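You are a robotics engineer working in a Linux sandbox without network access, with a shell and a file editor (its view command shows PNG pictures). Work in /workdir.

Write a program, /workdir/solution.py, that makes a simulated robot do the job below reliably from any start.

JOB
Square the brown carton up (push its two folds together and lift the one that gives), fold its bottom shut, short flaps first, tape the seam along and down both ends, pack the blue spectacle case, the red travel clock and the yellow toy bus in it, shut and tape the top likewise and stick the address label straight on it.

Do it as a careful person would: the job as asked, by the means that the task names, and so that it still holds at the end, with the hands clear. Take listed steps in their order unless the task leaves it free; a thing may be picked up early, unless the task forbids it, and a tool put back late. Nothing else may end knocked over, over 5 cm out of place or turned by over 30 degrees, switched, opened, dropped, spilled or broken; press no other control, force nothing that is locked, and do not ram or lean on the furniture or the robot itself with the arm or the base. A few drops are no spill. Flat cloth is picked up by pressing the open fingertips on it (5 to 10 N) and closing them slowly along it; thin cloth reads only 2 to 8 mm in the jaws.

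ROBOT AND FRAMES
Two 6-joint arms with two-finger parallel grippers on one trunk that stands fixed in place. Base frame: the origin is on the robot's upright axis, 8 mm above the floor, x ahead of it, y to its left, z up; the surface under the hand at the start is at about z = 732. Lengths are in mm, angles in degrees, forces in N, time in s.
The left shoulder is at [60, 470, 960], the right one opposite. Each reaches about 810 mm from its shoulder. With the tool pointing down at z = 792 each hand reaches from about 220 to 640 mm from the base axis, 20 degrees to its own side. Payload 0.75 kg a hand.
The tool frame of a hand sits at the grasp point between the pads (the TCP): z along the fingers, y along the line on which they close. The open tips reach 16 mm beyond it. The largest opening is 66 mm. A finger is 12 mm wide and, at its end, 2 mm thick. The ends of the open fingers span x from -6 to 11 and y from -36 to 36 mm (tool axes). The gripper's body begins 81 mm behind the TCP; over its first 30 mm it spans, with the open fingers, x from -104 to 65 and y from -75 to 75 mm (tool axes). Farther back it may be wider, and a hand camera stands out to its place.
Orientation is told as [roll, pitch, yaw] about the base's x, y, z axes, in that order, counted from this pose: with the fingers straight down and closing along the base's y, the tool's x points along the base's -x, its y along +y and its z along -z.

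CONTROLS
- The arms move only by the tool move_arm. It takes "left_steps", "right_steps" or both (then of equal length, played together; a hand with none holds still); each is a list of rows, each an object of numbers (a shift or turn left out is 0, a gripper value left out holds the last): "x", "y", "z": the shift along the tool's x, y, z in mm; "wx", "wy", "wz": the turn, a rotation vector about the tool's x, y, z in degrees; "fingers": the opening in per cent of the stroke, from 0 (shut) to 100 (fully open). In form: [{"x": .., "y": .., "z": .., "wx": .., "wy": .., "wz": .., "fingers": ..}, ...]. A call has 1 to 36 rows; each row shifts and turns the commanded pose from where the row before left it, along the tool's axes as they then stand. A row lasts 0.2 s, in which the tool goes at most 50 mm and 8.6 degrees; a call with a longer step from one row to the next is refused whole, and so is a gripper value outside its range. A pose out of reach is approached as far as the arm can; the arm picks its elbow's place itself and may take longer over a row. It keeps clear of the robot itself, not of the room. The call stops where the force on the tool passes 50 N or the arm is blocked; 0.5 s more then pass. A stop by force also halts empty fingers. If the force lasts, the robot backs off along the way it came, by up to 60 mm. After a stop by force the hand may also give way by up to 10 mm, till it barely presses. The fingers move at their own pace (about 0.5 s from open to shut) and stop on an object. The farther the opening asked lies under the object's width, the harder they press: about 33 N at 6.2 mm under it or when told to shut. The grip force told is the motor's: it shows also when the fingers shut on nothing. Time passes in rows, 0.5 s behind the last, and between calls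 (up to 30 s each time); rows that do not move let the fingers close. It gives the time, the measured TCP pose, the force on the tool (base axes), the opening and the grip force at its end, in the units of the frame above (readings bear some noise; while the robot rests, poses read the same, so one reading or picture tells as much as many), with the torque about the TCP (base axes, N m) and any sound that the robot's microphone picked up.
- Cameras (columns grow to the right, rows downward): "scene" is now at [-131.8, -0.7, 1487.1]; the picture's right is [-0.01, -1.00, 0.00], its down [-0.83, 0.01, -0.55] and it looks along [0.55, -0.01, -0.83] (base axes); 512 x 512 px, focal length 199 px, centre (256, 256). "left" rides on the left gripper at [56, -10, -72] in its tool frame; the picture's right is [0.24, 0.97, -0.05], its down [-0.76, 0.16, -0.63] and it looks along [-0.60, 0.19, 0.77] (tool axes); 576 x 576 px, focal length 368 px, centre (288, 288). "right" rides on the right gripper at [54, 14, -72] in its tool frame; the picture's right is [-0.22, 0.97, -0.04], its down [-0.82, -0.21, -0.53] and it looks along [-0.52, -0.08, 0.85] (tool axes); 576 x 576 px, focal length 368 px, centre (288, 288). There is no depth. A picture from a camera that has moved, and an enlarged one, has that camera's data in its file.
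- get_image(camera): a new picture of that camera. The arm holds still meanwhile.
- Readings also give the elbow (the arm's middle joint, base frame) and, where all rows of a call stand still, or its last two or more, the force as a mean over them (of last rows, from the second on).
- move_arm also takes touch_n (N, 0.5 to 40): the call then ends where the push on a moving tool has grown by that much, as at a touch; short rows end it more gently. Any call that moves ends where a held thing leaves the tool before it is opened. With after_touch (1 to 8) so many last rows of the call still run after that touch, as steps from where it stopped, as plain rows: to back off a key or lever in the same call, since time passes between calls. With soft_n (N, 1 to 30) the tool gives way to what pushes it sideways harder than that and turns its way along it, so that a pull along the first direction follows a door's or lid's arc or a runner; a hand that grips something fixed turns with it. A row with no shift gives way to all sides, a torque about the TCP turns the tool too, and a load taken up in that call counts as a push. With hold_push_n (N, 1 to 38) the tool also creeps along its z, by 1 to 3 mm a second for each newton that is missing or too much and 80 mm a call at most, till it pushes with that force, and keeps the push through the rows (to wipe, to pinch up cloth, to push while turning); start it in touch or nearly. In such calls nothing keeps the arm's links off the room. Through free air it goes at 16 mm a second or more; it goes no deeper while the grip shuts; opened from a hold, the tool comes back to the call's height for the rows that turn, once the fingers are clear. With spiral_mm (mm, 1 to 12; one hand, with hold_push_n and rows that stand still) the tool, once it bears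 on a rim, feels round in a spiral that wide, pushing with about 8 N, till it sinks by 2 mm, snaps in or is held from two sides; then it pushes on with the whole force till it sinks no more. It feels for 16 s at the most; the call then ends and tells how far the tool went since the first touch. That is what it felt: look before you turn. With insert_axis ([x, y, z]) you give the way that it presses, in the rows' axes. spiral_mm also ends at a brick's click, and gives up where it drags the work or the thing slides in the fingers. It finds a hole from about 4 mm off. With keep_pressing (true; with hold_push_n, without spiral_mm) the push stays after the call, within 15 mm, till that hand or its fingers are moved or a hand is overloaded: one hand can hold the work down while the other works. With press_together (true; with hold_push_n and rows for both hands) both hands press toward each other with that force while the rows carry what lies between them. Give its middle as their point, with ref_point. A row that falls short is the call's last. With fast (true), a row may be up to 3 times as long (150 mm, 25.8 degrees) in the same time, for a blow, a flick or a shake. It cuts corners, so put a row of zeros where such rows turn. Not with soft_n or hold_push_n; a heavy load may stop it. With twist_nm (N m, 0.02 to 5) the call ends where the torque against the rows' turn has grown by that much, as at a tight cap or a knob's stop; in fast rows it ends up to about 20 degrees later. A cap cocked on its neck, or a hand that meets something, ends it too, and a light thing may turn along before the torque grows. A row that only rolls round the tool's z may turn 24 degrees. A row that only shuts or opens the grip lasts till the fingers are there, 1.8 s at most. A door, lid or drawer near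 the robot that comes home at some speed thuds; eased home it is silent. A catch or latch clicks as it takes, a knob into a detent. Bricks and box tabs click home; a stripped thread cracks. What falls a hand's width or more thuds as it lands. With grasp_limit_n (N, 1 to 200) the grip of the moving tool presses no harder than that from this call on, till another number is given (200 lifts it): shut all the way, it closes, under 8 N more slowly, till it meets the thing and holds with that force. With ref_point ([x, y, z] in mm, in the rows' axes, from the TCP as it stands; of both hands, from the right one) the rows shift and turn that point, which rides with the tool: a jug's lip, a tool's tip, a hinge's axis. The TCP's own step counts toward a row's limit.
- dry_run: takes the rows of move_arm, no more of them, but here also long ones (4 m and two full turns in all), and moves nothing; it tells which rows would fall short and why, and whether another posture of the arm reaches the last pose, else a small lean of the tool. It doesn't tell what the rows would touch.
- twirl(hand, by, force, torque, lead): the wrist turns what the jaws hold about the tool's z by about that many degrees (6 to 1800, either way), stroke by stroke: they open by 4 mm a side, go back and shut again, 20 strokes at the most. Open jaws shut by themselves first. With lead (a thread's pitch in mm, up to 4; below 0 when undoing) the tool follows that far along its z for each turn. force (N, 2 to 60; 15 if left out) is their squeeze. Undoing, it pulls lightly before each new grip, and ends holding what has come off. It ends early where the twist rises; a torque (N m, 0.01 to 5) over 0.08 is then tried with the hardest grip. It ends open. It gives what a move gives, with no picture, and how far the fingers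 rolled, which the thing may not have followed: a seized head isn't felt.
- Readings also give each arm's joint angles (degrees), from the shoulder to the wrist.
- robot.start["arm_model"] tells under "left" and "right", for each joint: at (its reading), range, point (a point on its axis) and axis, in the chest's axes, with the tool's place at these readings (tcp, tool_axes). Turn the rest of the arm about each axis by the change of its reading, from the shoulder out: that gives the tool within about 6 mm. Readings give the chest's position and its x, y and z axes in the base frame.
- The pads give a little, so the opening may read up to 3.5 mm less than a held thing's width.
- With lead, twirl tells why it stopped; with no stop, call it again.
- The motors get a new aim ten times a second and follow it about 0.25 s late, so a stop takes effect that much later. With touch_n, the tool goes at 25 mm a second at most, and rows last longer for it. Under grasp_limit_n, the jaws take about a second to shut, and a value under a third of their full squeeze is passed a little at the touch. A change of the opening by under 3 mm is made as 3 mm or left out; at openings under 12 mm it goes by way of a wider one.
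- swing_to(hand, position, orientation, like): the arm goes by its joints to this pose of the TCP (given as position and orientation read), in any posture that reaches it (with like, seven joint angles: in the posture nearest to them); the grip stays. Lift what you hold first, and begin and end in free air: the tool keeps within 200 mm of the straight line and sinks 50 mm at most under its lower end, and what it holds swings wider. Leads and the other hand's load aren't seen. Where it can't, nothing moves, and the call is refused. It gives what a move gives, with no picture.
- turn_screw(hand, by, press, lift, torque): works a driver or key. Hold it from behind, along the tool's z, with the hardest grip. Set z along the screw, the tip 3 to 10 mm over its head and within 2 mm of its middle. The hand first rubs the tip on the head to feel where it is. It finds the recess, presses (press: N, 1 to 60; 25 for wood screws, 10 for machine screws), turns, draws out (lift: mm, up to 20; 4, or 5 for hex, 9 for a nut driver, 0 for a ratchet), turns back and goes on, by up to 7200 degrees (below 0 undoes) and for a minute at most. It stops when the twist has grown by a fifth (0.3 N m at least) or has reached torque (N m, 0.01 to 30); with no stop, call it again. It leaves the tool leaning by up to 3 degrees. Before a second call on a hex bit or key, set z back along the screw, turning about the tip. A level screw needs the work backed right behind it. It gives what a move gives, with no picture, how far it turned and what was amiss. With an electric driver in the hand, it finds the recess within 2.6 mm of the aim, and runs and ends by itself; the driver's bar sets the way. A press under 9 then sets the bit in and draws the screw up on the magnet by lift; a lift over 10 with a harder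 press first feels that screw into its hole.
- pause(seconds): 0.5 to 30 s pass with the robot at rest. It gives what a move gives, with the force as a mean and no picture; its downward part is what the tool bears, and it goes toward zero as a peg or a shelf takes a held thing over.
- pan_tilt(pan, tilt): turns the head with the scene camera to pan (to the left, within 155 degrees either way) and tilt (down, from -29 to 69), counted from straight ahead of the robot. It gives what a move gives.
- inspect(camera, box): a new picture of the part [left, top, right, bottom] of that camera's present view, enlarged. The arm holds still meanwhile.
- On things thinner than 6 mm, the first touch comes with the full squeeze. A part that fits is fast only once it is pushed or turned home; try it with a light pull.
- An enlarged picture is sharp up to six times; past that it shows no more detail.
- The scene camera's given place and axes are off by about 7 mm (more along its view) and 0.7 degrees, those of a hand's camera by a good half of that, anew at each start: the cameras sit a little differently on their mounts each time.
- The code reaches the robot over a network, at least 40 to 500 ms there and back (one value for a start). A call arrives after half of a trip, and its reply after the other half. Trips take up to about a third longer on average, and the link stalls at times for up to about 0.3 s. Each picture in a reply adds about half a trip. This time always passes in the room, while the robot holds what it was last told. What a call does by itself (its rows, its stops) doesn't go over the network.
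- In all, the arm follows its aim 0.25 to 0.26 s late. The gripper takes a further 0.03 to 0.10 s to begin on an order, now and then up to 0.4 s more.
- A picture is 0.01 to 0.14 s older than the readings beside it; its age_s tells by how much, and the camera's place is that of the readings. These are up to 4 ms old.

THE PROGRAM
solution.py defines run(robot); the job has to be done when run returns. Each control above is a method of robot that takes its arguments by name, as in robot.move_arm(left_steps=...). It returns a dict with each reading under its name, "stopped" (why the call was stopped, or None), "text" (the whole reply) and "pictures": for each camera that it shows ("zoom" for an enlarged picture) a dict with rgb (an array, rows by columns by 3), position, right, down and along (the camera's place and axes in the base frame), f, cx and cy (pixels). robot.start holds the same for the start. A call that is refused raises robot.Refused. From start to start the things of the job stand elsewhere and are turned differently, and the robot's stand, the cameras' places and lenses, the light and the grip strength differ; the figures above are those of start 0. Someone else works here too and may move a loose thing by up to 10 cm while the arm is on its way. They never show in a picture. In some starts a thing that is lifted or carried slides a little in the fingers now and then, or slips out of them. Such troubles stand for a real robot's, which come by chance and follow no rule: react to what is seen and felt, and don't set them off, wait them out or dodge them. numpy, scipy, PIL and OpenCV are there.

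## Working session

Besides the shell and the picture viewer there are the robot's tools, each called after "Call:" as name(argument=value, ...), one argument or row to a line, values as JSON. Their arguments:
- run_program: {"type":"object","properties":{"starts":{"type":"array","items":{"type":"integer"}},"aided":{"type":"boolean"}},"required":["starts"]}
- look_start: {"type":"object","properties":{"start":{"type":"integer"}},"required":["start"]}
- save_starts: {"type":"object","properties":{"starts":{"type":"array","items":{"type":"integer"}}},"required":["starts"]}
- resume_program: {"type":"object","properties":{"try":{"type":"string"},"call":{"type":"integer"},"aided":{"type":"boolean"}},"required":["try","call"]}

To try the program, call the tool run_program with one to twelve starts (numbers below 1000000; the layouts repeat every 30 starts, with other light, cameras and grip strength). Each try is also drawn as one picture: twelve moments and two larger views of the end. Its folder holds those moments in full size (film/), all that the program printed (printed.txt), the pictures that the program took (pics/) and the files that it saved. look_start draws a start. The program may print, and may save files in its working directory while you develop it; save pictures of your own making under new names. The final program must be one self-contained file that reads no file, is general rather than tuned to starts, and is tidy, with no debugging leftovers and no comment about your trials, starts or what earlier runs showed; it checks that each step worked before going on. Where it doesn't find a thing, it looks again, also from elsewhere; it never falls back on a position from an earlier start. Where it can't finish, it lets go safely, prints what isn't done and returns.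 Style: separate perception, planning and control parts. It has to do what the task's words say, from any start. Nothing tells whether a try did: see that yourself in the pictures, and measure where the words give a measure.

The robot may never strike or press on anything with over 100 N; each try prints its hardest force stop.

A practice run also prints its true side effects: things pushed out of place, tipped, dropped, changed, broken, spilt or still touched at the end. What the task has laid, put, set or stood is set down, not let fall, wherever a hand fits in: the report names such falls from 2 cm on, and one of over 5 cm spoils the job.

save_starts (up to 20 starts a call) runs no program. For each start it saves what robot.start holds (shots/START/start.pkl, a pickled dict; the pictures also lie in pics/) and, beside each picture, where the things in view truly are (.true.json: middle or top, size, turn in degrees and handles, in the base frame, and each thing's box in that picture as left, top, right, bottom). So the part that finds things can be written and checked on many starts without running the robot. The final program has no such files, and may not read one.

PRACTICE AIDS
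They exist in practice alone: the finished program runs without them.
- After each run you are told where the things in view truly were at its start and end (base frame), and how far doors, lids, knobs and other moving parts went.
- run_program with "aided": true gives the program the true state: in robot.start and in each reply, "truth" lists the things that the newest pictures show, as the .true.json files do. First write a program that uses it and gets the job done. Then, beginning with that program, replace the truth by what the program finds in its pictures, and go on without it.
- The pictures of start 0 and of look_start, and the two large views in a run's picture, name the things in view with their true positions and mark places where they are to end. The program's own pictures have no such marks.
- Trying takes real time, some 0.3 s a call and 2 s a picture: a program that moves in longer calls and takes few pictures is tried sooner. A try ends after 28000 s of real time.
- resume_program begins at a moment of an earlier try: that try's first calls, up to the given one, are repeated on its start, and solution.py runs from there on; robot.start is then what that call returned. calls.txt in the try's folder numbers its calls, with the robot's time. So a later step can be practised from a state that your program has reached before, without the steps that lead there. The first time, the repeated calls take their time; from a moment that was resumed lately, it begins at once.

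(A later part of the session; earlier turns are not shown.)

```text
truly, parts that move: brown carton front bottom flap turns from 90 (shut) to 0 (open) degrees: 0 at the start, -1.6 to 90.3 on the way, 90.2 at the end; brown carton left bottom flap turns from 90 (shut) to 0 (open) degrees: 0 at the start, 0 to 161.2 on the way, 89.9 at the end; brown carton left wall turns from 90 (shut) to 0 (open) degrees: 2 at the start, 2 to 135 on the way, 90 at the end; brown carton back bottom flap turns from 90 (shut) to 0 (open) degrees: 0 at the start, -24 to 90.4 on the way, 90.2 at the end; brown carton back wall turns from 90 (shut) to 0 (open) degrees: 178 at the start, 45 to 178 on the way, 90 at the end; brown carton left top flap turns from 90 (shut) to 0 (open) degrees: 0 at the start, 0 to 1.5 on the way, 1.4 at the end; brown carton front top flap turns from 90 (shut) to 0 (open) degrees: 0 at the start, -0.7 to 5.1 on the way, 1.4 at the end; brown carton back top flap turns from 90 (shut) to 0 (open) degrees: 0 at the start, 0 to 4.1 on the way, 0.7 at the end
Once more, since the right hand has missed or lost what it was to hold.
Once more, since the right hand has missed or lost what it was to hold.
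Once more, since the hands have missed or lost the carton.
FAILED turn_over #323 Trouble('the carton is not to be seen in the shape that it should have')

start 9: the program ran to its end; ended at 1386 s after 537 calls; force stops 0; side effects: none; picture: runs/103_start9/film.png
truly, at the start (base frame, mm): blue spectacle case middle [614.0, 78.0, 766.0], turned -123.0 degrees; brown carton inside top [293.0, -297.0, 821.0], turned -81.0 degrees; red travel clock middle [352.0, -25.0, 761.0], turned -89.0 degrees; yellow toy bus middle [421.0, -69.0, 768.0], turned -115.0 degrees; address label middle [549.0, -136.0, 823.0], turned -74.0 degrees; brown carton back wall middle [360.0, -427.0, 758.0], turned to 178.0 degrees (shut 90.0, open 0.0); brown carton back top flap middle [445.0, -413.0, 758.0], turned to 0.0 degrees (shut 90.0, open 0.0); brown carton front top flap middle [423.0, -275.0, 749.0], turned to 0.0 degrees (shut 90.0, open 0.0); brown carton left wall middle [332.0, -255.0, 756.0], turned to 2.0 degrees (shut 90.0, open 0.0); brown carton left top flap middle [413.0, -241.0, 756.0], turned to 0.0 degrees (shut 90.0, open 0.0); brown carton back bottom flap middle [275.0, -442.0, 758.0], turned to 0.0 degrees (shut 90.0, open 0.0); brown carton front bottom flap middle [252.0, -303.0, 749.0], turned to 0.0 degrees (shut 90.0, open 0.0); brown carton left bottom flap middle [250.0, -268.0, 756.0], turned to 0.0 degrees (shut 90.0, open 0.0); label feeder middle [574.0, -129.0, 785.0], turned -74.0 degrees; parcel leaflet middle [696.0, -523.0, 880.0], turned -108.0 degrees; red tape gun middle [309.0, -702.0, 777.0], turned 48.0 degrees
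truly, at the end (base frame, mm): brown carton middle [381.0, -180.0, 800.0], turned -43.0 degrees; blue spectacle case middle [375.0, -234.0, 773.0], turned -42.0 degrees; red travel clock middle [339.0, -248.0, 806.0], turned -135.0 degrees; yellow toy bus middle [324.0, -271.0, 773.0], turned -43.0 degrees; address label middle [344.0, -218.0, 853.0], turned -133.0 degrees; red tape gun middle [311.0, -702.0, 777.0], turned 44.0 degrees; brown carton back top flap middle [312.0, -263.0, 851.0], turned to 90.2 degrees (shut 90.0, open 0.0); brown carton right top flap middle [386.0, -284.0, 847.0], turned to 89.9 degrees (shut 90.0, open 0.0); brown carton back wall middle [287.0, -289.0, 800.0], turned to 92.3 degrees (shut 90.0, open 0.0); brown carton right wall middle [413.0, -307.0, 800.0], turned to 87.7 degrees (shut 90.0, open 0.0); brown carton front top flap middle [357.0, -206.0, 851.0], turned to 90.2 degrees (shut 90.0, open 0.0); brown carton left top flap middle [283.0, -185.0, 847.0], turned to 89.9 degrees (shut 90.0, open 0.0)
truly, parts that move: brown carton back wall turns from 90 (shut) to 0 (open) degrees: 178 at the start, 45 to 178 on the way, 92.3 at the end; brown carton back top flap turns from 90 (shut) to 0 (open) degrees: 0 at the start, -68.6 to 90.3 on the way, 90.2 at the end; brown carton front top flap turns from 90 (shut) to 0 (open) degrees: 0 at the start, -76.5 to 90.3 on the way, 90.2 at the end; brown carton left wall turns from 90 (shut) to 0 (open) degrees: 2 at the start, 2 to 135 on the way, 87.7 at the end; brown carton left top flap turns from 90 (shut) to 0 (open) degrees: 0 at the start, 0 to 166.1 on the way, 89.9 at the end; brown carton back bottom flap turns from 90 (shut) to 0 (open) degrees: 0 at the start, -15.9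 to 90.5 on the way, 90 at the end; brown carton front bottom flap turns from 90 (shut) to 0 (open) degrees: 0 at the start, 0 to 90.5 on the way, 90 at the end; brown carton left bottom flap turns from 90 (shut) to 0 (open) degrees: 0 at the start, 0 to 158.8 on the way, 89.7 at the end
Once more, since the spectacle case had to be pulled nearer.
Once more, since the hands have missed or lost the carton.

start 15: the program ran to its end; ended at 492 s after 254 calls; force stops 0; side effects: none; picture: runs/103_start15/film.png
truly, at the start (base frame, mm): blue spectacle case middle [322.0, -76.0, 764.0], turned -120.0 degrees; brown carton inside top [233.0, -404.0, 820.0], turned -111.0 degrees; red travel clock middle [584.0, 41.0, 761.0], turned -32.0 degrees; yellow toy bus middle [463.0, -9.0, 766.0], turned 85.0 degrees; address label middle [534.0, -173.0, 822.0], turned -110.0 degrees; brown carton left top flap middle [364.0, -416.0, 755.0], turned to 0.0 degrees (shut 90.0, open 0.0); brown carton front top flap middle [356.0, -451.0, 748.0], turned to 0.0 degrees (shut 90.0, open 0.0); brown carton left wall middle [287.0, -387.0, 755.0], turned to 2.0 degrees (shut 90.0, open 0.0); brown carton left bottom flap middle [210.0, -358.0, 755.0], turned to 0.0 degrees (shut 90.0, open 0.0); brown carton back top flap middle [306.0, -581.0, 757.0], turned to 0.0 degrees (shut 90.0, open 0.0); brown carton back wall middle [225.0, -551.0, 757.0], turned to 178.0 degrees (shut 90.0, open 0.0); parcel leaflet middle [680.0, -509.0, 879.0], turned -102.0 degrees; label feeder middle [559.0, -182.0, 784.0], turned -110.0 degrees; red tape gun middle [280.0, -753.0, 776.0], turned -47.0 degrees
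truly, at the end (base frame, mm): blue spectacle case middle [411.0, 175.0, 764.0], turned 165.0 degrees; brown carton inside top [332.0, -169.0, 820.0], turned -146.0 degrees; red travel clock middle [584.0, 41.0, 761.0], turned -32.0 degrees; yellow toy bus middle [463.0, -9.0, 766.0], turned 85.0 degrees; address label middle [535.0, -173.0, 822.0], turned -110.0 degrees; brown carton left wall middle [387.0, -186.0, 755.0], turned to 2.0 degrees (shut 90.0, open 0.0); brown carton front top flap middle [406.0, -277.0, 748.0], turned to 0.0 degrees (shut 90.0, open 0.0); brown carton front bottom flap middle [309.0, -134.0, 748.0], turned to 0.0 degrees (shut 90.0, open 0.0); brown carton left top flap middle [433.0, -254.0, 755.0], turned to -0.0 degrees (shut 90.0, open 0.0); brown carton left bottom flap middle [340.0, -118.0, 755.0], turned to 0.0 degrees (shut 90.0, open 0.0); brown carton back wall middle [242.0, -284.0, 757.0], turned to 178.0 degrees (shut 90.0, open 0.0); brown carton back top flap middle [290.0, -356.0, 757.0], turned to 0.0 degrees (shut 90.0, open 0.0); brown carton back bottom flap middle [193.0, -213.0, 757.0], turned to 0.0 degrees (shut 90.0, open 0.0); label feeder middle [559.0, -182.0, 784.0], turned -110.0 degrees; parcel leaflet middle [680.0, -509.0, 879.0], turned -102.0 degrees
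truly, parts that move: brown carton left top flap turns from 90 (shut) to 0 (open) degrees: 0 at the start, 0 to 0.2 on the way, -0 at the end; brown carton front top flap turns from 90 (shut) to 0 (open) degrees: 0 at the start, 0 to 0 on the way, 0 at the end; brown carton left wall turns from 90 (shut) to 0 (open) degrees: 2 at the start, 2 to 2 on the way, 2 at the end; brown carton left bottom flap turns from 90 (shut) to 0 (open) degrees: 0 at the start, 0 to 0 on the way, 0 at the end; brown carton back top flap turns from 90 (shut) to 0 (open) degrees: 0 at the start, 0 to 0 on the way, 0 at the end; brown carton back wall turns from 90 (shut) to 0 (open) degrees: 178 at the start, 178 to 178 on the way, 178 at the end; brown carton front bottom flap turns from 90 (shut) to 0 (open) degrees: 0 at the start, 0 to 0 on the way, 0 at the end; brown carton back bottom flap turns from 90 (shut) to 0 (open) degrees: 0 at the start, 0 to 0 on the way, 0 at the end
FAILED square_up #254 Cramped('there is no room for the hands')
```

```bash
cd /workdir; sed -n '/^class Packing/,/^class Labelling/p' src/r_job.py; bash dev/s.sh 103_start24 spread_flaps | sed -n '1,/== pack done/p' | cut -c1-170
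```

```text
class Packing(Taping):
    """Putting the items in."""

    @persistent
    def pack_item(self, kind):
        scene = self.scene
        if self.scene.is_packed(kind):
            scene.taken.add(kind)
            return
        self.settle(filling_slacks)
        plan = plan_packing(scene, self.find(kind))
        if not plan:
            self.put_aside(kind)
            raise Mishap(f'the {kind.name} had to be laid ready')
        thing, lean = plan.option
        grasp = packing_grasp(thing, lean)
        self.pick_up(thing, grasp)
        for _ in range(3):
            planned = scene.carton
            if packing_slack(planned, scene.fixtures(), thing, lean) <= 0:
                self.put_down(thing, thing.pose, grasp)
                raise Mishap('the carton has been moved out of reach')
            high, entering, low, tool = packing_way(planned, thing, lean)
            self.travel('left', high)
            if self.find_carton(planned, shear=0).base.gap(planned.base)[0] < 10 and not self.stood_back:
                break
        self.rig.move(step=12, left=[entering, low])
        self.check_hold('left')
        self.set_down('left', tool, 16)
        self.release('left', min(self.arms['left'].width + 9, WIDEST))
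        self.rig.move(step=10, left=[tool.shifted(35 * packed_pose(planned, thing, lean).R[:, 2]), entering, high])
        self.look_over(planned)
        if not scene.is_packed(kind):
            raise Mishap(f'the {kind.name} is not in the carton')
        scene.taken.add(kind)

    def pack(self):
        for kind in ITEMS:
            self.pack_item(kind)


class Labelling(Packing):
## 103_start24
== spread_flaps done #299 t=725
#300 t=725 view is_packed<pack_item  [468,-40,797] -52 90
packed [0,0,0]
#301 t=725 view look<look_for    
fits [np.float64(1.28)]
found spectacle case ([530,252,762],108,np.float64(1.28))
#303 t=734 view is_gone<straddle   
there 0.57 356
#304 straddle L [525,269,755] sf[0,0,1] F[1,0,0] w66
#305 grasp L [526,268,755] sf[-1,0,1] F[1,1,6] w53
#306 pick_up L [526,267,807] sf[-1,1,-1] F[-1,0,-2] w53
#309 t=746 view [468,-40,797] -52 90
  carton q=0.29 len=3326 [365,-133,798] yaw -51.8 corner 92.8 [-32,1,-39,0]
#310 pack_item L [435,-74,807] sf[0,-1,0] F[0,0,-1] w53
#311 set_down L [442,-85,794] sf[1,0,-1] F[-3,4,0] w53
#312 set_down L [441,-85,788] sf[1,0,0] F[0,0,0] w53
#313 set_down L [441,-84,782] sf[2,-1,1] F[0,0,0] w53
#314 set_down L [441,-83,776] sf[2,-1,2] F[0,1,-1] w53
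#315 set_down L [442,-83,772] sf[1,-1,1] F[-3,4,2] w53
#316 release L [442,-83,772] sf[1,-1,1] F[-3,4,3] w53
#317 release L [443,-84,772] sf[0,-1,1] F[0,0,2] w62
#318 pack_item L [437,-73,976] sf[-1,-2,-4] F[2,-2,0] w62
#320 t=767 view  [473,-42,797] -54 90
  carton q=0.26 len=3782 [368,-132,798] yaw -53.3 corner 93.1 [-32,1,-39,0]
#321 t=767 view is_packed<pack_item  [473,-42,797] -54 90
packed [822,0,65]
#322 t=767 view is_packed<pack_item  [473,-42,797] -54 90
packed [823,0,56]
#323 t=767 view is_packed<pack_item  [473,-42,797] -54 90
packed [818,0,68]
#324 t=767 view look<look_for    
fits [np.float64(1.06)]
found travel clock ([443,224,758],-71,np.float64(1.06))
#326 t=775 view is_gone<straddle   
there 0.56 287
#327 straddle L [444,222,750] sf[0,-1,0] F[0,1,1] w66
#328 grasp L [443,221,750] sf[0,0,0] F[0,1,2] w57
#329 pick_up L [444,220,801] sf[0,1,-1] F[0,-1,-3] w57
#332 t=786 view [473,-42,797] -54 90
  carton q=0.25 len=3338 [368,-132,798] yaw -53.3 corner 93.1 [-32,1,-39,0]
#333 pack_item L [424,-102,827] sf[2,1,-1] F[-3,4,-1] w57
#334 set_down L [423,-98,807] sf[3,-2,5] F[-2,3,0] w57
#335 set_down L [424,-100,805] sf[3,-1,2] F[0,1,-1] w57
#336 set_down L [424,-101,801] sf[2,0,1] F[1,-1,0] w57
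#337 set_down L [424,-101,795] sf[2,0,2] F[0,0,0] w57
#338 set_down L [425,-102,793] sf[2,1,-1] F[-1,0,2] w57
#339 release L [426,-102,793] sf[1,1,-1] F[0,0,4] w57
#340 release L [425,-100,790] sf[2,0,2] F[0,-1,2] w66
#341 pack_item L [427,-101,998] sf[0,0,-7] F[2,-3,0] w66
#343 t=808 view  [473,-42,797] -54 90
  carton q=0.26 len=3791 [368,-132,798] yaw -53.3 corner 93 [-32,1,-39,0]
#344 t=808 view is_packed<pack_item  [473,-42,797] -54 90
packed [394,242,309]
== pack done #344 t=808
```

```bash
cd /workdir && cat src/g_scene.py; grep -h '^packed' runs/103_start{19,23,27,28,9}/log.txt | tr '\n' ' '; ls runs/103_start24/pics | grep '^34'; bash dev/s.sh 103_start27 spread_flaps | grep -B1 '^packed' | tail -4
```

```text
# ======================================================================================
# Perception: the whole scene
# ======================================================================================

ITEMS = (CASE, BUS, CLOCK)
# The parts of the tape's way: their x and their z in the carton's rim frame.
SEAM, LEFT_END, RIGHT_END = (steps(96, 6), [BOARD]), ([-END], range(-50, -3)), ([END], range(-46, -3))


def tape_contrast(picture, carton, xs, zs):
    """How far the tape's yellow stands out from the board at each point of a part of its way."""
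    pixels = picture.project(carton.rim.at(grid(xs, zs, (-46, -10, 10, 46))[:, (0, 2, 1)]))
    across = sample(Colours(picture, carton.middle).yellowness, pixels).reshape(-1, 4)
    return across[:, 1:3].max(1) - across[:, ::3].min(1)


def shows_tape(picture, carton, part):
    contrast = tape_contrast(picture, carton, *part)
    log('tape', f0(100 * np.percentile(contrast, (0, 50, 100))))
    return np.median(contrast) > 0.15 and contrast.min() > max(0.08, (0.25 if part is SEAM else 0.4) * np.median(contrast))


class Scene:
    """Where everything was last seen. `view(point, reach)` takes a picture."""

    def __init__(self, calibration, view):
        self.calibration, self.view = calibration, view
        self.things, self.carton = {}, None
        self.taken = set()

    @property
    def table(self):
        return self.calibration.table

    @property
    def feeder(self):
        return Box(self.things[LABEL].pose, vec(-36, -60, 0), vec(86, 60, FEEDER_HEIGHT))

    @property
    def overhang(self):
        """The label's free end, and the room that it may droop into."""
        return Box(self.things[LABEL].pose, vec(-58, -38, 48), vec(0, 38, FEEDER_HEIGHT))

    def solids(self, kind):
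        return self.things[kind].solids() + ([self.feeder.corners()] if kind is LABEL else [])

    def edge_distance(self, points):
        """How far inside the table's edges each point lies."""
        return (TABLE.high - np.abs(self.things[TABLE].pose.local(points)))[..., :2].min(-1)

    def places(self, middle, reach, step):
        places = area(vec(*middle[:2], self.table), reach, reach, step)
        return places[self.edge_distance(places) > 10]

    def fixtures(self):
        """Boxes round all that has to stay where it is, but for the gun."""
        leaflet = self.things[LEAFLET].pose
        board = Box(leaflet @ Pose(np.zeros(3), rot_y(30)), vec(-3, -213, -80), vec(150, 213, 304))
        return [board, self.feeder, self.overhang, ROBOT_PLATE, *ARM_BASES]

    def boxes(self, but=()):
        loose = self.lying(kind for kind in (GUN, *ITEMS) if kind not in but)
        return self.fixtures() + [box for thing in loose for box in thing.boxes()]

    def imagined(self, carton=None, without=None):
        """The scene with the carton elsewhere, or without an item."""
        scene = copy.copy(self)
        scene.carton, scene.taken = carton or self.carton, self.taken | {without}
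        return scene

    def lying(self, kinds):
        """Those of some things that are known to lie on the table."""
        return [self.things[kind] for kind in kinds if kind in self.things and kind not in self.taken]

    def top(self, lowered=0.0):
        return Box(upright(0, 0, self.table - lowered, 0), vec(-2e3, -2e3, -500), vec(2e3, 2e3, 0))

    def survey(self):
        """Find what is on the table; gives the name of the first thing that is missing, but for the items."""
        def find(finder, kind, places):
            thing = self._masked(finder, kind).find(kind, places)
            self.things.update({kind: thing} if thing else {})
            return thing

        self.things, self.carton, ahead = {}, None, vec(480, -170, self.table)
        whole = Finder(self.view(ahead, 860), ahead)
        whole.edges.ignore(grown(whole.picture.hidden, 8))
        for kind, offset, reach in ((LEAFLET, (160, -130, 0), (200, 380)), (TABLE, (80, -10, 0), (170, 320))):
            if not find(whole, kind, area(ahead + offset, *reach, 8)):
                return kind.name
        left, right = (Finder(self.view(point, reach), point) for point, reach in
                       zip(self.things[TABLE].pose.at([(-130, 330, 0), (-130, -200, 0)]), (400, 460)))
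        for finder, kind in ((left, LABEL), (left, CASE), (left, CLOCK), (left, BUS), (right, GUN)):
            if not find(finder, kind, self.places(finder.near, 440, 6)) and kind not in ITEMS:
                return kind.name
        edges = self._masked(right, Carton).edges
        edges.ignore_grain()
        self.carton = match_carton(edges, Carton.flat(upright(*right.near + (-30, 250, 0), -90)), 280, 60, 0, 0)
        return None if edges.quality(self.carton.lines(edges.picture))[0] > 0.17 else 'carton'

    def _masked(self, finder, sought):
        """A finder that is blind to the things other than the one sought."""
        others = set(self.things) - self.taken - {TABLE, sought}
        finder.ignore([solid for other in others for solid in self.solids(other)])
        finder.ignore(self.carton.solids() if self.carton else [])
        return finder

    def is_gone(self, kind):
        """Whether a thing's outline is missing where the hand leaves it in view."""
        thing = self.things[kind]
        finder = self._masked(Finder(self.view(thing.middle, 130 + 0.4 * thing.size[0]), thing.middle), kind)
        quality, length = finder.edges.quality(thing.lines(finder.picture))
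        log('there', round(quality, 2), round(length))
        return length > 40 and quality < 0.18

    def find_in(self, picture, kind, near, reach):
        """Find a thing in a picture, within some mm of a point."""
        finder, places = self._masked(Finder(picture, near), kind), self.places(near, reach, 5)
        found = [finder.find(each, places) for each in (GUNS if kind is GUN else [kind])]
        log('fits', [each and round(each.score, 2) for each in found])
        thing = max(filter(None, found), key=lambda each: each.score, default=None)
        if thing:
            old, alike = self.things.get(kind, thing), {CLOCK: 90, CASE: 180, BUS: 180}.get(kind, 360)
            yaw = old.pose.yaw + wrap(thing.pose.yaw - old.pose.yaw, alike)
            self.things[kind] = thing = thing._replace(pose=upright(*thing.pose.p, yaw))
        log('found', kind.name, thing and (f0(thing.middle), round(thing.pose.yaw), round(thing.score, 2)))
        return thing

    def suppose_under(self, kind, point):
        """Take a thing to have fallen from a point."""
        if kind in self.things:
            thing = self.things[kind]
            self.things[kind] = thing._replace(pose=thing.pose.shifted((point - thing.middle) * (1, 1, 0)))

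    def look_for(self, kind):
        """Find a thing again: near where it was, else farther off and then in a closer picture."""
        def look(reach):
            old = self.things[kind]
            return self.find_in(self.view(old.middle, reach + 0.4 * old.size[0]), kind, old.middle, reach)

        was, found = self.things[kind], look(130)
        if found and norm(found.middle - was.middle) < 90:
            return found
        return (look(320) or found) and (look(60) or self.things[kind])

    def look_at_gun(self, guess):
        """The pose of the gun in the hand, where it can turn about the jaws and slide between them."""
        def build(v):
            turned = guess @ Pose(GUN_GRIP + v[:3], from_rotvec(v[3:])) @ upright(*-GUN_GRIP, 0)
            return Thing(GUN.face, turned, np.ones(3), 0)

        def judge(v, level):
            return finder.score(build(v), level) - ((v / (90, 20, 60, 20, 400, 60)) ** 2).sum()

        middle = guess.at((200, 0, 30))
        finder = Finder(self.view(middle, 230), middle)
        starts = [(judge(v, 0), *v) for v in grid(steps(10, 10), [0], steps(6, 6), [0], steps(48, 3), steps(6, 6))]
        values, score = max((climb(judge, start, (4, 3, 4, 3, 3, 2)) for start in distinct(starts, 3, 8)),
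                            key=lambda fit: fit[1])
        log('gun', f1(values), round(score, 2))
        return build(values).pose if score > 0.6 else None

    def _paper(self, picture, near):
        """The mask of what shows of the leaflet, whose drawings of cartons are not to be taken for the real one."""
        scale, leaflet = picture.scale(near), picture.cover(self.things[LEAFLET].solids())
        return grown(grown(leaflet & (Colours(picture, near).pale > 0.7), 40 * scale), -46 * scale)

    def look_at_carton(self, guess, shear=10, bend=0, shapes=()):
        """Find the carton near a guess, else farther from it; of several possible shapes, the one that fits best.

        A shut carton shows few edges. They will do if it is just where it is expected, or if its tape shows."""
        for reach, turn in ((119, 32), (252, 64)):
            picture = self.view(guess.middle, 160 + reach)
            edges = Edges(picture, guess.middle)
            edges.ignore(self._paper(picture, guess.middle))
            edges.ignore_grain()
            shape = max((match_carton(edges, each, reach, turn, shear, 0) for each in shapes), default=guess,
                        key=lambda fit: edges.total(fit.lines(picture).counted_once(picture), 1))
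            carton = match_carton(edges, shape, reach, turn, shear, 0 if shape.shut else bend)
            quality, length = edges.quality(carton.lines(picture))
            expected = np.all(np.less(carton.base.gap(guess.base), (12, 6)))
            possible = Blocks(self.fixtures()).gaps(carton.outline()).min() > -20
            known = carton.shut and (expected or np.median(tape_contrast(picture, carton, *SEAM)) > 0.15)
            if possible and quality > (0.05 if known else 0.17) and length > 450:
                self.carton = carton
                return carton
        return None

    def seam_is_taped(self):
        """Whether there is tape along the seam and down the left end."""
        picture = self.view(self.carton.middle, 180)
        return all(shows_tape(picture, self.carton, part) for part in (SEAM, LEFT_END))

    def is_packed(self, kind):
        """Whether an item's colour shows inside the open carton."""
        picture = self.view(self.carton.middle, 180)
        colours = Colours(picture, self.carton.middle)
        pixels = picture.project(self.carton.base.at(grid(steps(100, 3), steps(66, 3), (50,))))
        yellowness = sample(colours.yellowness, pixels)
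        shown = {CASE: sample(colours.blue, pixels) > 0.3, CLOCK: sample(colours.red, pixels) > 0.9,
                 BUS: yellowness > np.median(yellowness) + 0.45}
        log('packed', [int(v.sum()) for v in shown.values()])
        return shown[kind].sum() > 40

    def look_at_label(self, guess):
        """The label's pose on the carton's top, or None. It is told by the part that no fingers hold up."""
        flat_part = Kind(LABEL.name, [grid((-15, LABEL_LENGTH / 2), (-LABEL_WIDTH / 2, LABEL_WIDTH / 2), (0,))],
                         {'pale': grid((-5, 20, 50), (-32, 32), (0,))}, guess.yaw + steps(40, 8), 0.7)
        label = Finder(self.view(guess.p, 180), guess.p).find(flat_part, area(guess.at((21, 0, 0)), 45, 45, 5))
        log('label', label and (f1(guess.local(label.pose.p)), round(label.pose.yaw - guess.yaw, 1), round(label.score, 2)))
        return label and label.pose


packed [0, 0, 0] packed [732, 0, 0] packed [730, 0, 0] packed [704, 0, 185] packed [706, 0, 180] packed [426, 200, 344] packed [0, 0, 0] packed [741, 0, 0] packed [738, 0, 0] packed [706, 0, 109] packed [707, 0, 110] packed [423, 219, 318] packed [0, 0, 1] packed [335, 0, 594] packed [335, 0, 593] packed [333, 0, 591] packed [128, 260, 475] packed [0, 0, 0] packed [692, 0, 17] packed [695, 0, 19] packed [630, 0, 387] packed [632, 0, 377] packed [324, 188, 443] packed [0, 0, 0] packed [749, 0, 12] packed [751, 0, 11] packed [734, 0, 389] packed [735, 0, 389] packed [452, 177, 405] 345_zoom.json
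345_zoom.png
346_zoom.json
346_zoom.png
347_zoom.json
347_zoom.png
349_zoom.json
349_zoom.png
packed [333,0,591]
--
#315 t=875 view is_packed<pack_item  [451,-35,789] -46 90
packed [128,260,475]
```

```bash
cd /workdir && cat src/e_things.py; sed -n 90,137p src/f_carton.py
```

```text
# ======================================================================================
# Perception: the rigid things on the table
# ======================================================================================

def rounded_block(low, high, radius):
    octant = np.array([unit(v) for v in itertools.product((0, 1), repeat=3) if any(v)])
    signs = box_corners((-1, -1, -1), (1, 1, 1))
    inner = box_corners(np.add(low, radius), np.subtract(high, radius))
    return (inner[:, None] + radius * signs[:, None] * octant).reshape(-1, 3)


def drum(x, y, radius, *heights):
    turn = np.arange(0, 360, 15)
    return np.vstack([np.column_stack([x + radius * cos(turn), y + radius * sin(turn), 0 * turn + z]) for z in heights])


class Kind:
    """What a thing looks like: convex solids in its own frame (origin on the table), and coloured spots."""

    def __init__(self, name, solids, spots, yaws, least, varies=False):
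        self.name, self.solids, self.yaws, self.least, self.varies = name, solids, yaws, least, varies
        self.spots = {colour: np.array(points, float) for colour, points in spots.items()}
        self.low, self.high = np.vstack(solids).min(0) * (1, 1, 0), np.vstack(solids).max(0)
        self.spacing = float(np.clip(norm(self.high - self.low) / 22, 5, 30))
        self.parts = [np.vstack(solids)]

    def seen_from(self, eye):
        """What it looks like from a point in its own frame."""
        return self


CASE = Kind('spectacle case', [rounded_block((-76, -27.4, 0), (76, 27.4, 36), 14)],
            {'glossy_blue': grid((-55, -20, 20, 55), (-14, 14), (34,))}, np.arange(-90, 90, 10), 0.75, varies=True)
CLOCK = Kind('travel clock', [drum(0, 0, 23.5, 26), rounded_block((-27.3, -27.3, 0), (27.3, 27.3, 26), 5)],
             {'pale': drum(0, 0, 14, 26)[::4], 'red': grid((-23, 23), (-23, 23), (24,))},
             np.arange(-45, 45, 15), 0.7, varies=True)
BUS = Kind('toy bus', [drum(x, 9, 9, 17, 21) @ rot_x(90).T for x in (-30, 30)]
           + [rounded_block((-50, -18.5, 6), (50, 18.5, 40), 4)],
           {'dark': grid((-33, -27, 27, 33), (-20,), (9,)), 'warm': grid((-35, 0, 35), (-9, 9), (40,))},
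           np.arange(-180, 180, 10), 0.8, varies=True)
LABEL_LENGTH, LABEL_WIDTH, FEEDER_HEIGHT = 114.0, 76.0, 75.0
LABEL = Kind('address label', [grid((-57, 57), (-38, 38), (FEEDER_HEIGHT,))],
             {'pale': grid((-50, -10, 15, 50), (-32, 32), (FEEDER_HEIGHT,)),
              'dark': grid((0, 40, 66), (-47, 47), (FEEDER_HEIGHT,))}, np.arange(-80, 81, 8), 0.9)
LEAFLET = Kind('leaflet', [np.array([(x, y, z) for x, z in ((0, 3), (150, 264)) for y in (-210, 210)], float)],
               {'pale': [(150 * t, y, 264 * t) for t in (0.1, 0.35, 0.6) for y in (-190, 0, 190)]},
               np.arange(-40, 41, 4), 0.7)
TABLE = Kind('table', [grid((-350, 350), (-636, 636), (0,))], {}, np.arange(-24, 25, 1), 0.04)
ROLLER, ROLLER_RADIUS = vec(292, -27, 31), 13.0
HUB, GUN_GRIP = vec(184, 29, 55), vec(105, 0, 29)


class Gun(Kind):
    """The tape gun as it rests on one of its sides. In its own frame x runs from the handle to the roller."""

    PLATE = np.array([(111, 40, 0), (113, -15, 0), (291, -33, 0), (297, -24, 0), (216, 43, 0)], float)
    BODY = [drum(*HUB[:2], 53.2, 6, 55), np.array([(231, 55, 8), (231, 55, 55), (281, -33, 8), (281, -33, 55)], float),
            drum(*ROLLER[:2], 12.2, 8, 55), rounded_block((0, -13, 11), (127, 13, 47), 6)]

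    def __init__(self, slope, roll):
        def faces(z):
            return [drum(*HUB[:2], 37.5, z), drum(*HUB[:2], 53.5, z), drum(*ROLLER[:2], 12.5, z)]

        def look(nearest, **spots):
            return ('tape gun', [self.rest.at(solid) for solid in nearest + self.BODY],
                    {colour: self.rest.at(points) for colour, points in spots.items()}, np.arange(-180, 180, 6), 0.85)

        axes, handle = rot_y(-slope) @ rot_x(roll), grid((15, 40, 65), (0,), (29,))
        self.rest = Pose(-(np.vstack([self.PLATE, *self.BODY]) @ axes[2]).min() * UP, axes)
        super().__init__(*look([], glossy_red=handle, amber=drum(*HUB[:2], 45, 30)[::3]))
        self.face = Kind(*look(faces(55), glossy_red=np.vstack([handle, drum(*HUB[:2], 25, 55)[::3]])))
        self.back = Kind(*look([self.PLATE, *faces(6)], glossy_red=handle))
        crossed = [np.clip(self.BODY[0], HUB - reach, HUB + reach) for reach in ((54, 36, 55), (36, 54, 55))]
        self.parts = list(map(self.rest.at, [*crossed, *self.BODY[2:], box_corners((120, -20, 0), (280, 10, 58))]))
        self.handle_width = np.abs(axes[1]) @ (0, 26, 36)

    def seen_from(self, eye):
        facing = unit(self.rest.local(eye) - GUN_GRIP)[2]
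        return self.face if facing > 0.2 else self.back if facing < -0.2 else self


GUNS = GUN, GUN_ON_FACE, GUN_ON_ROLL, GUN_ON_ROLLER = Gun(0, 0), Gun(3, 177), Gun(22, -90), Gun(5, 90)
GUN_TIPPED = Gun(8, -102)       # from its face so far that it comes to rest on its roll


class Thing(namedtuple('Thing', 'kind pose stretch score')):
    """A thing as found: where it lies, and how much longer, wider and higher it is than its kind."""

    @property
    def key(self):
        """Its kind, whichever side it rests on."""
        return GUN if isinstance(self.kind, Gun) else self.kind

    def solids(self):
        return [self.pose.at(solid * self.stretch) for solid in self.kind.solids]

    def seen_in(self, picture):
        return self._replace(kind=self.kind.seen_from(self.pose.local(picture.camera.p)))

    def lines(self, picture):
        return silhouettes(picture, self.seen_in(picture).solids(), self.kind.spacing)

    @property
    def size(self):
        return (self.kind.high - self.kind.low) * self.stretch

    @property
    def box(self):
        return Box(self.pose, self.kind.low * self.stretch, self.kind.high * self.stretch)

    def boxes(self):
        """Blocks that stand on the table and hold its parts."""
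        parts = [part * self.stretch for part in self.kind.parts]
        return [Box(self.pose, part.min(0) * (1, 1, 0), part.max(0)) for part in parts]

    def outline(self):
        return np.vstack([edge_points(box.corners()) for box in self.boxes()])

    @property
    def middle(self):
        return self.box.corners().mean(0)

    def turns(self):
        """An item in each of the frames in which it has the same shape."""
        return [self._replace(pose=self.pose @ upright(0, 0, 0, turn))
                for turn in range(0, 360, 90 if self.kind is CLOCK else 180)]


class Finder:
    """Looks for things in one picture."""

    def __init__(self, picture, near):
        self.picture, self.near = picture, near
        self.edges, self.colours = Edges(picture, near), Colours(picture, near)

    def ignore(self, solids):
        self.edges.ignore(self.picture.cover(solids, 2))

    def tint(self, thing, shifts=np.zeros((1, 3))):
        shares = []
        for colour, spots in thing.seen_in(self.picture).kind.spots.items():
            pixels = self.picture.project(thing.pose.at(spots * thing.stretch) + shifts[:, None])
            seen = sample(self.edges.unseen, pixels) < 0.5
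            values = sample(getattr(self.colours, colour), pixels) * seen
            shares.append(values.sum(-1) / np.maximum(seen.sum(-1), 0.6 * len(spots)))
        return np.prod(shares, 0) ** (1 / len(shares)) if shares else np.zeros(len(shifts))

    def score(self, thing, level):
        return float(self.edges.mean(thing.lines(self.picture), level) + 0.7 * self.tint(thing)[0])

    def candidates(self, kind, places, count):
        """The likeliest (x, y, yaw) for a thing whose middle lies at one of some places."""
        found = []
        for yaw in kind.yaws:
            origin = places.mean(0) - rot_z(yaw) @ ((kind.low + kind.high) / 2 * (1, 1, 0))
            thing, shifts = Thing(kind, upright(*origin, yaw), np.ones(3), 0), places - places.mean(0)
            tint = self.tint(thing, shifts)
            shifts, tint = shifts[tint >= 0.6 * tint.max()], tint[tint >= 0.6 * tint.max()]
            scores = self.edges.mean(thing.lines(self.picture), 0, shifts) + 0.7 * tint
            found += [(scores[k], *(origin + shifts[k])[:2], yaw) for k in np.argsort(-scores)[:6]]
        return distinct(found, 15, count)

    def find(self, kind, places, count=3):
        """The best match for a kind of thing about some places on a level, or None."""
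        def build(v, score=0.0):
            return Thing(kind, upright(v[0], v[1], places[0, 2], v[2]), vec(v[3], v[3], v[4]), score)

        def judge(v, level):
            return self.score(build(v), level) - 3 * ((v[3] - 1) ** 2 + (v[4] - 1) ** 2)

        turn = 0.5 * (kind.yaws[1] - kind.yaws[0])
        strides = (4, 4, turn, 0.05 * kind.varies, 0.08 * kind.varies)
        fits = [climb(judge, (*start, 1, 1), strides) for start in self.candidates(kind, places, count)]
        values, score = max(fits, key=lambda fit: fit[1])
        return build(values, score) if score >= kind.least else None


def area(middle, reach_x, reach_y, step):
    return grid(steps(reach_x, step), steps(reach_y, step), (0,)) + middle


        sides, top, bottom = [(0, 1), (2, 3), (4, 5), (6, 7)], [(1, 5), (3, 7)], [(0, 4), (2, 6)]
        pairs = itertools.cycle((sides[:3] + top + bottom, sides + top, sides + bottom))
        ends = np.vstack([panel.corners()[np.array(pair)] for panel, pair in zip(panels, pairs)])
        lines = Lines.between(ends[:, 0], ends[:, 1], spacing)
        return lines.where(~Blocks(panels).hide(picture.camera.p, lines.points))

    def tumbled(self):
        """The ways in which the empty carton may come to rest."""
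        foot, under = upright(*self.middle[:2], self.base.p[2], self.base.yaw), 90.0 if self.shut else self.under
        standing = Carton(foot, False, 180 - self.corner if self.shut else self.corner, np.zeros(4), under)
        lying = [standing._replace(base=foot @ upright(0, 0, 0, turn) @ upright(-LENGTH / 2, 0, 0, 0), lying=True)
                 for turn in (0, 180)]
        return [standing, *lying, Carton.standing(foot, 0.0, under)] if under else [standing, lying[0]]

    def changed(self, values):
        """The carton shifted in x and y, turned, sheared and with its flaps bent by so much."""
        base = Pose(self.base.p + (*values[:2], 0), rot_z(values[2]) @ self.base.R)
        return self._replace(base=base, corner=max(self.corner + values[3], FLAT), flaps=self.flaps + values[4:])


@functools.lru_cache(maxsize=None)
def carton_outline(*shape):
    points = np.vstack([edge_points(solid, 40) for solid in Carton(upright(0, 0, 0, 0), *shape).solids()])
    return points[np.unique(np.round(points / 12), axis=0, return_index=True)[1]]


def match_carton(edges, guess, reach, turn, shear, bend):
    """The carton that best matches a picture, within so much of a guess."""
    def judge(values, level):
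        lines = guess.changed(values).lines(edges.picture)
        return edges.total(lines.counted_once(edges.picture) if bend or guess.lying else lines, level)

    shifts, found = area(np.zeros(3), reach, reach, 7), []
    shears = [change for change in steps(shear, 5) if FLAT - 5 < guess.corner + change < 105]
    for yaw, corner in grid(steps(turn, 4), shears):
        lines = guess.changed(vec(0, 0, yaw, corner, 0, 0, 0, 0)).lines(edges.picture, 28)
        scores = edges.total(lines.counted_once(edges.picture) if guess.lying else lines, 0, shifts)
        found += [(scores[k], *shifts[k, :2], yaw, corner) for k in np.argsort(-scores)[:3]]
    fits = []
    for start in distinct(found, reach / 10, 3 if bend else 6):
        values = vec(*start, 0, 0, 0, 0)
        for move, angle in zip(np.eye(8)[4:], guess.flaps):
            bends = [change for change in steps(bend, 4) if not change or -50 < angle + change < 104]
            values = max(values + np.outer(bends, move), key=lambda trial: judge(trial, 0))
        fits.append(climb(judge, values, (4, 4, 2, 3 * (shear > 0), *[4 * (bend > 0)] * 4)))
    return guess.changed(max(fits, key=lambda fit: fit[1])[0])
```

```bash
cd /workdir && sed -n '/^class Colours/,$p' src/c_picture.py; cat src/z_dev.py | head -93; cat dev/cp.py; cat dev/inside.py
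```

```text
# ------------------------------------------------------------------ development harness
import pickle, json, base64, time, sys, zlib
from PIL import Image
LOG=open('log.txt','w',buffering=1)
def f1(v): return np.round(np.asarray(v, float), 1).tolist()
def f0(v): return np.round(np.asarray(v, float)).astype(int).tolist()
_print=print
def log(*a): _print(*a,file=LOG)
def print(*a): log('PRINT',*a); _print(*a)
def plain(o):
    return pickle.dumps(o)
class Spy:
    def __init__(s,robot,n=0):
        s.r=robot; s.n=n; s.start=robot.start; s.Refused=robot.Refused; s.T={}; s.t=robot.start.get('clock',0); s.fresh={}
    def __getattr__(s,name):
        def call(**k):
            try: r=getattr(s.r,name)(**k)
            except s.Refused as e:
                s.n+=1; log(f'#{s.n} REFUSED',name,e); raise
            s.n+=1; s.t=r.get('clock',s.t)
            t=r.get('truth') or []
            if r.get('pictures'):
                s.fresh={x['name']:x for x in (t['things'] if isinstance(t,dict) else t)}; s.T.update(s.fresh)
            extra=[l for l in r['text'].split('\n') if 'reach' in l or 'heard' in l]
            if r['stopped'] or extra: log(f'#{s.n} !!',name,(r['stopped'] or '')[:150],[e[:170] for e in extra])
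            return r
        return call
def short(n): return ''.join(w[0] for w in n.split()[2:])
def truth_line(T):
    c=T.get('brown carton',{})
    return ' '.join(f"{short(n)}={t['now']:.0f}" for n,t in sorted(T.items()) if 'now' in t and abs(t['now'])>1.5)+f" {c.get('centre','')} {c.get('yaw','')} {c.get('tilt','')}"
def save_pic(rig,p,tag):
    name=f'p{rig.robot.n:03d}_{tag}'
    Image.fromarray(p.rgb).save(name+'.png')
    pickle.dump(dict(cam=tuple(p.camera),f=p.focal,c=p.centre,hidden=np.packbits(p.hidden) if getattr(p,'hidden',None) is not None else None,truth=rig.robot.fresh,table=rig.calibration.table,errors=rig.calibration.errors,
        arms={h:(a.q_read,a.width) for h,a in rig.arms.items()}),open(name+'.pkl','wb'))
_raw,_view,_move=Rig.raw_view,Rig.view,Rig.move
def _raw2(s,*a):
    p=_raw(s,*a)
    if sys._getframe(1).f_code.co_name!='view': save_pic(s,p,'raw')
    return p
def _view2(s,*a):
    dump(JOB,s.robot.n)
    p=_view(s,*a); f=sys._getframe(1); tag=f.f_code.co_name.strip('<>_'); save_pic(s,p,tag); log(f'#{s.robot.n} t={s.robot.t:.0f} view {tag}<{f.f_back.f_code.co_name}',truth_line(s.robot.fresh)); return p
def _move2(s,*a,**k):
    ok=_move(s,*a,**k); f=sys._getframe(1)
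    if f.f_code.co_name in ('grip','shift'): f=f.f_back
    if f.f_code.co_name!='travel' or max(norm(x.shortfall) for h,x in s.arms.items() if h in k)>8:
        log(f'#{s.robot.n} {f.f_code.co_name}',*[f"{h[0].upper()} {f0(x.tip)} sf{f0(x.shortfall)} F{f0(x.force)} w{x.width:.0f}".replace(', ',',') for h,x in s.arms.items() if h in k])
    return ok
_hv=Rig.hand_view
def _hv2(s,side):
    dump(JOB,s.robot.n); p=_hv(s,side); save_pic(s,p,'hand'); log(f'#{s.robot.n} hand view'); return p
Rig.hand_view=_hv2
_view2.__name__='view'
Rig.raw_view,Rig.view,Rig.move=_raw2,_view2,_move2

class _P(pickle.Pickler):
    def persistent_id(s,o):
        if isinstance(o,Spy): return 'robot'
        if isinstance(o,Kind) or (isinstance(o,type) and globals().get(o.__name__) is o): return next(k for k,v in globals().items() if v is o)
class _U(pickle.Unpickler):
    def persistent_load(s,k): return s.spy if k=='robot' else globals()[k]
def dump(job,name):
    job.rig.wide_view.rgb=job.rig.wide_view.rgb[:,:1]*0
    with open(f'cp_{name}.pkl','wb') as f: _P(f).dump((job.rig.robot.n,job.__dict__))
def checkpoint(job,name):
    dump(job,name)
    log(f'== {name} done #{job.rig.robot.n} t={job.rig.robot.t:.0f}')
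_look=Scene.look_at_carton; _quality=Edges.quality
def _quality2(s,l):
    r=_quality(s,l); s.last=r; Edges.last=r; return r
def _look2(s,*a,**k):
    c=_look(s,*a,**k); pickle.dump([[tuple(x.base),*x[1:]] for x in (a[0],c or a[0])]+[{n:v for n,v in k.items() if n!='shapes'}],open(f'p{s.view.__self__.robot.n:03d}.fit','wb'))
    log('  carton q=%.2f len=%.0f'%Edges.last,*((f0(c.panels()[0].corners().mean(0)),'yaw %.1f corner %.1f'%(c.base.yaw,c.corner),f0(c.flaps)) if c else ('NONE',))); return c
Scene.look_at_carton=_look2; Edges.quality=_quality2
def run(robot):
    import io, traceback
    global JOB
    spy=Spy(robot); job=JOB=Job(spy)
    if STATE:
        loaded=[]
        for st in STATE:
            u=_U(io.BytesIO(zlib.decompress(base64.b64decode(st)))); u.spy=spy; loaded.append(u.load())
        spy.n,d=min(loaded,key=lambda x:sum(np.abs(x[1]['arms'][h].q_read-job.arms[h].q_read).sum()+np.abs(x[1]['arms'][h].force-job.arms[h].force).sum()*.01 for h in SIDES)); job.__dict__.update(d); log('resumed at',spy.n)
        for a in job.arms.values(): a.__dict__.setdefault('opening',a.width)
    for name in DEV_STEPS:
        try: (getattr(job,name) if hasattr(job,name) else lambda: globals()[name](job))()
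        except Exception as e:
            log(traceback.format_exc()); print('FAILED',name,f'#{spy.n}',repr(e)[:150]); break
        checkpoint(job,name)
import sys; sys.path.insert(0,'/workdir/dev')
import lib
from lib import *
class _U(pickle.Unpickler):
    def persistent_load(s,k): return None if k=='robot' else getattr(lib,k)
def load_job(run,name):
    n,d=_U(open(glob.glob(f'/workdir/runs/{run}/cp_{name}.pkl')[0],'rb')).load(); j=Job.__new__(Job); j.__dict__.update(d); return j
from cp import *
for run in sys.argv[1:]:
    T={}; done=False
    for f in sorted(glob.glob(f'/workdir/runs/{run}/p*_*.pkl')):
        t=pickle.load(open(f,'rb'))['truth']; T.update(t)
        if 'is_packed' in f: done=True
        g=lambda n:np.array(T[n]['centre'])
        if done and 'blue spectacle case' in t and 'brown carton' in t:
            mid=(g('brown carton')+g('brown carton back wall'))/2; F=upright(*mid[:2],mid[2]-47,T['brown carton']['yaw'])
            s=' '.join(f"{n.split()[-1]}{f0(F.local(g(n)))} y{wrap(T[n]['yaw']-F.yaw-90,180):.0f} t{T[n].get('tilt')}" for n in ('blue spectacle case','yellow toy bus','red travel clock'))+' '+str([round(T.get(f'brown carton {k} top flap',{}).get('now',0)) for k in ('left','right')])
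            if s!=globals().get('last'): print(run,f.split('/')[-1][:4],s.replace(', ',','))
            last=s
    print([T[n]['size'] for n in ('blue spectacle case','yellow toy bus','red travel clock')])
```

```bash
cd /workdir && grep -n "class Colours" -A62 src/*.py | cut -d- -f3- | cut -c1-170; cat dev/lib.py | head -40; ls runs/*/p*is_packed.png | cut -d/ -f2 | sort | uniq | wc -l; python3 dev/mont.py 4 380 runs/103_start24/p321*.png runs/103_start24/p344*.png $(ls runs/103_start27/p*is_packed.png | tail -2) $(ls runs/103_start23/p*is_packed.png | tail -2) $(ls runs/103_start19/p*is_packed.png | tail -2)
```

```text
src/d_match.py:157:class Colours:
    """Soft masks of some colours, judged against the surroundings of a point."""

    def __init__(self, picture, near):
        level = np.log(cv2.GaussianBlur(picture.rgb.astype(np.float32), (0, 0), 1.0) + 12)
        red, warm = level[..., 0] - level[..., 1], level[..., 0] - level[..., 2]
        bright = level.max(2)
        nearby = np.ones((int(44 * picture.scale(near)) | 1,) * 2, np.uint8)
        brightest = cv2.dilate(bright, nearby)
        table = picture.cover([area(near + (50, 0, 0), 150, 150, 150)]) & ~picture.hidden
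        self.red = np.clip((red - np.median(red[table]) - 0.15) / 0.35, 0, 1)
        self.yellowness = level[..., 1] - level[..., 2]
        rosy = red - self.yellowness
        pink = np.clip((rosy - np.median(rosy[table]) - 0.12) / 0.2, 0, 1) * np.clip((red - 0.2) / 0.2, 0, 1)
        self.glossy_red = np.maximum(self.red, pink)
        self.blue = np.clip((-warm - 0.05) / 0.3, 0, 1)
        self.glossy_blue = cv2.dilate(self.blue, nearby) * np.clip((np.median(warm[table]) - warm) / 0.25, 0, 1)
        self.dark = np.clip((brightest - bright - 0.2) / 0.4, 0, 1)
        self.warm = np.clip(warm / 0.2, 0, 1) * (1 - self.dark)
        self.pale = np.clip(2 - 2.5 * np.abs(warm) / max(np.median(warm[table]), 0.5), 0, 1) * (1 - self.dark)
        self.amber = np.clip((self.yellowness - np.median(self.yellowness[table])) / 0.3, 0, 1)


"""exec the src modules into the importing namespace"""
import glob, sys, pickle, json, os
_src=''.join(open(f).read() for f in sorted(glob.glob('/workdir/src/[a-y]_*.py')))
open('/workdir/tmp/_all.py','w').write(_src)
exec(compile(_src,'/workdir/tmp/_all.py','exec'))
from PIL import Image
np.set_printoptions(precision=2,suppress=True,linewidth=200)
def R_from_rpy(rpy): return Rotation.from_euler('xyz', rpy, degrees=True).as_matrix() @ TOOL_DOWN
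def six(q7): return np.array(q7, float)[[0, 1, 3, 4, 5, 6]]
def f1(v): return np.round(np.asarray(v, float), 1).tolist()
def montage(ims,cols,path='/workdir/tmp/m.png'):
    h=max(i.shape[0] for i in ims); w=max(i.shape[1] for i in ims); rows=-(-len(ims)//cols)
    m=np.zeros((rows*h,cols*w,3),np.uint8)
    for k,i in enumerate(ims):
        if i.ndim==2: i=np.dstack([i]*3)
        m[k//cols*h:k//cols*h+i.shape[0],k%cols*w:k%cols*w+i.shape[1]]=i
    Image.fromarray(m).save(path)
def load_pic(path,errors=None):
    d=pickle.load(open(path[:-4]+'.pkl','rb')); p=Picture(np.array(Image.open(path[:-4]+'.png')),Pose(*d['cam']),d['f'],d['c'])
    if errors is not None: p=p.corrected(errors)
    p.hidden=np.zeros(p.rgb.shape[:2],bool) if d['hidden'] is None else np.unpackbits(d['hidden']).reshape(p.rgb.shape[:2])>0; p.d=d
    return p
def f0(v): return np.round(np.asarray(v, float)).astype(int).tolist()
def crop(p,c,half,n=400,im=None):
    u=p.project(c); h=half*p.scale(vec(*c)); M=np.array([[n/2/h,0,n/2-u[0]*n/2/h],[0,n/2/h,n/2-u[1]*n/2/h]]); return cv2.warpAffine(p.rgb if im is None else im,M,(n,n),flags=cv2.INTER_CUBIC)
def layout(s):
    from maps import tr
    T=tr(s%30)
    for f in glob.glob(f'/workdir/runs/047_start{s%30}/p00[6-9]*.pkl'): T.update(pickle.load(open(f,'rb'))['truth'])
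    return T
def errors47(s): return np.array(eval([l for l in open(f'/workdir/runs/047_start{s}/log.txt') if l.startswith('[')][-1]))
def draw(im,p,lines,col=(0,255,0),k=1):
    for a,b in zip(p.project(lines.points-lines.along*.3),p.project(lines.points+lines.along*.3)): cv2.line(im,tuple(np.round(((a+.5)*k-.5)*8).astype(int)),tuple(np.round(((b+.5)*k-.5)*8).astype(int)),col,1,cv2.LINE_AA,3)
22
```

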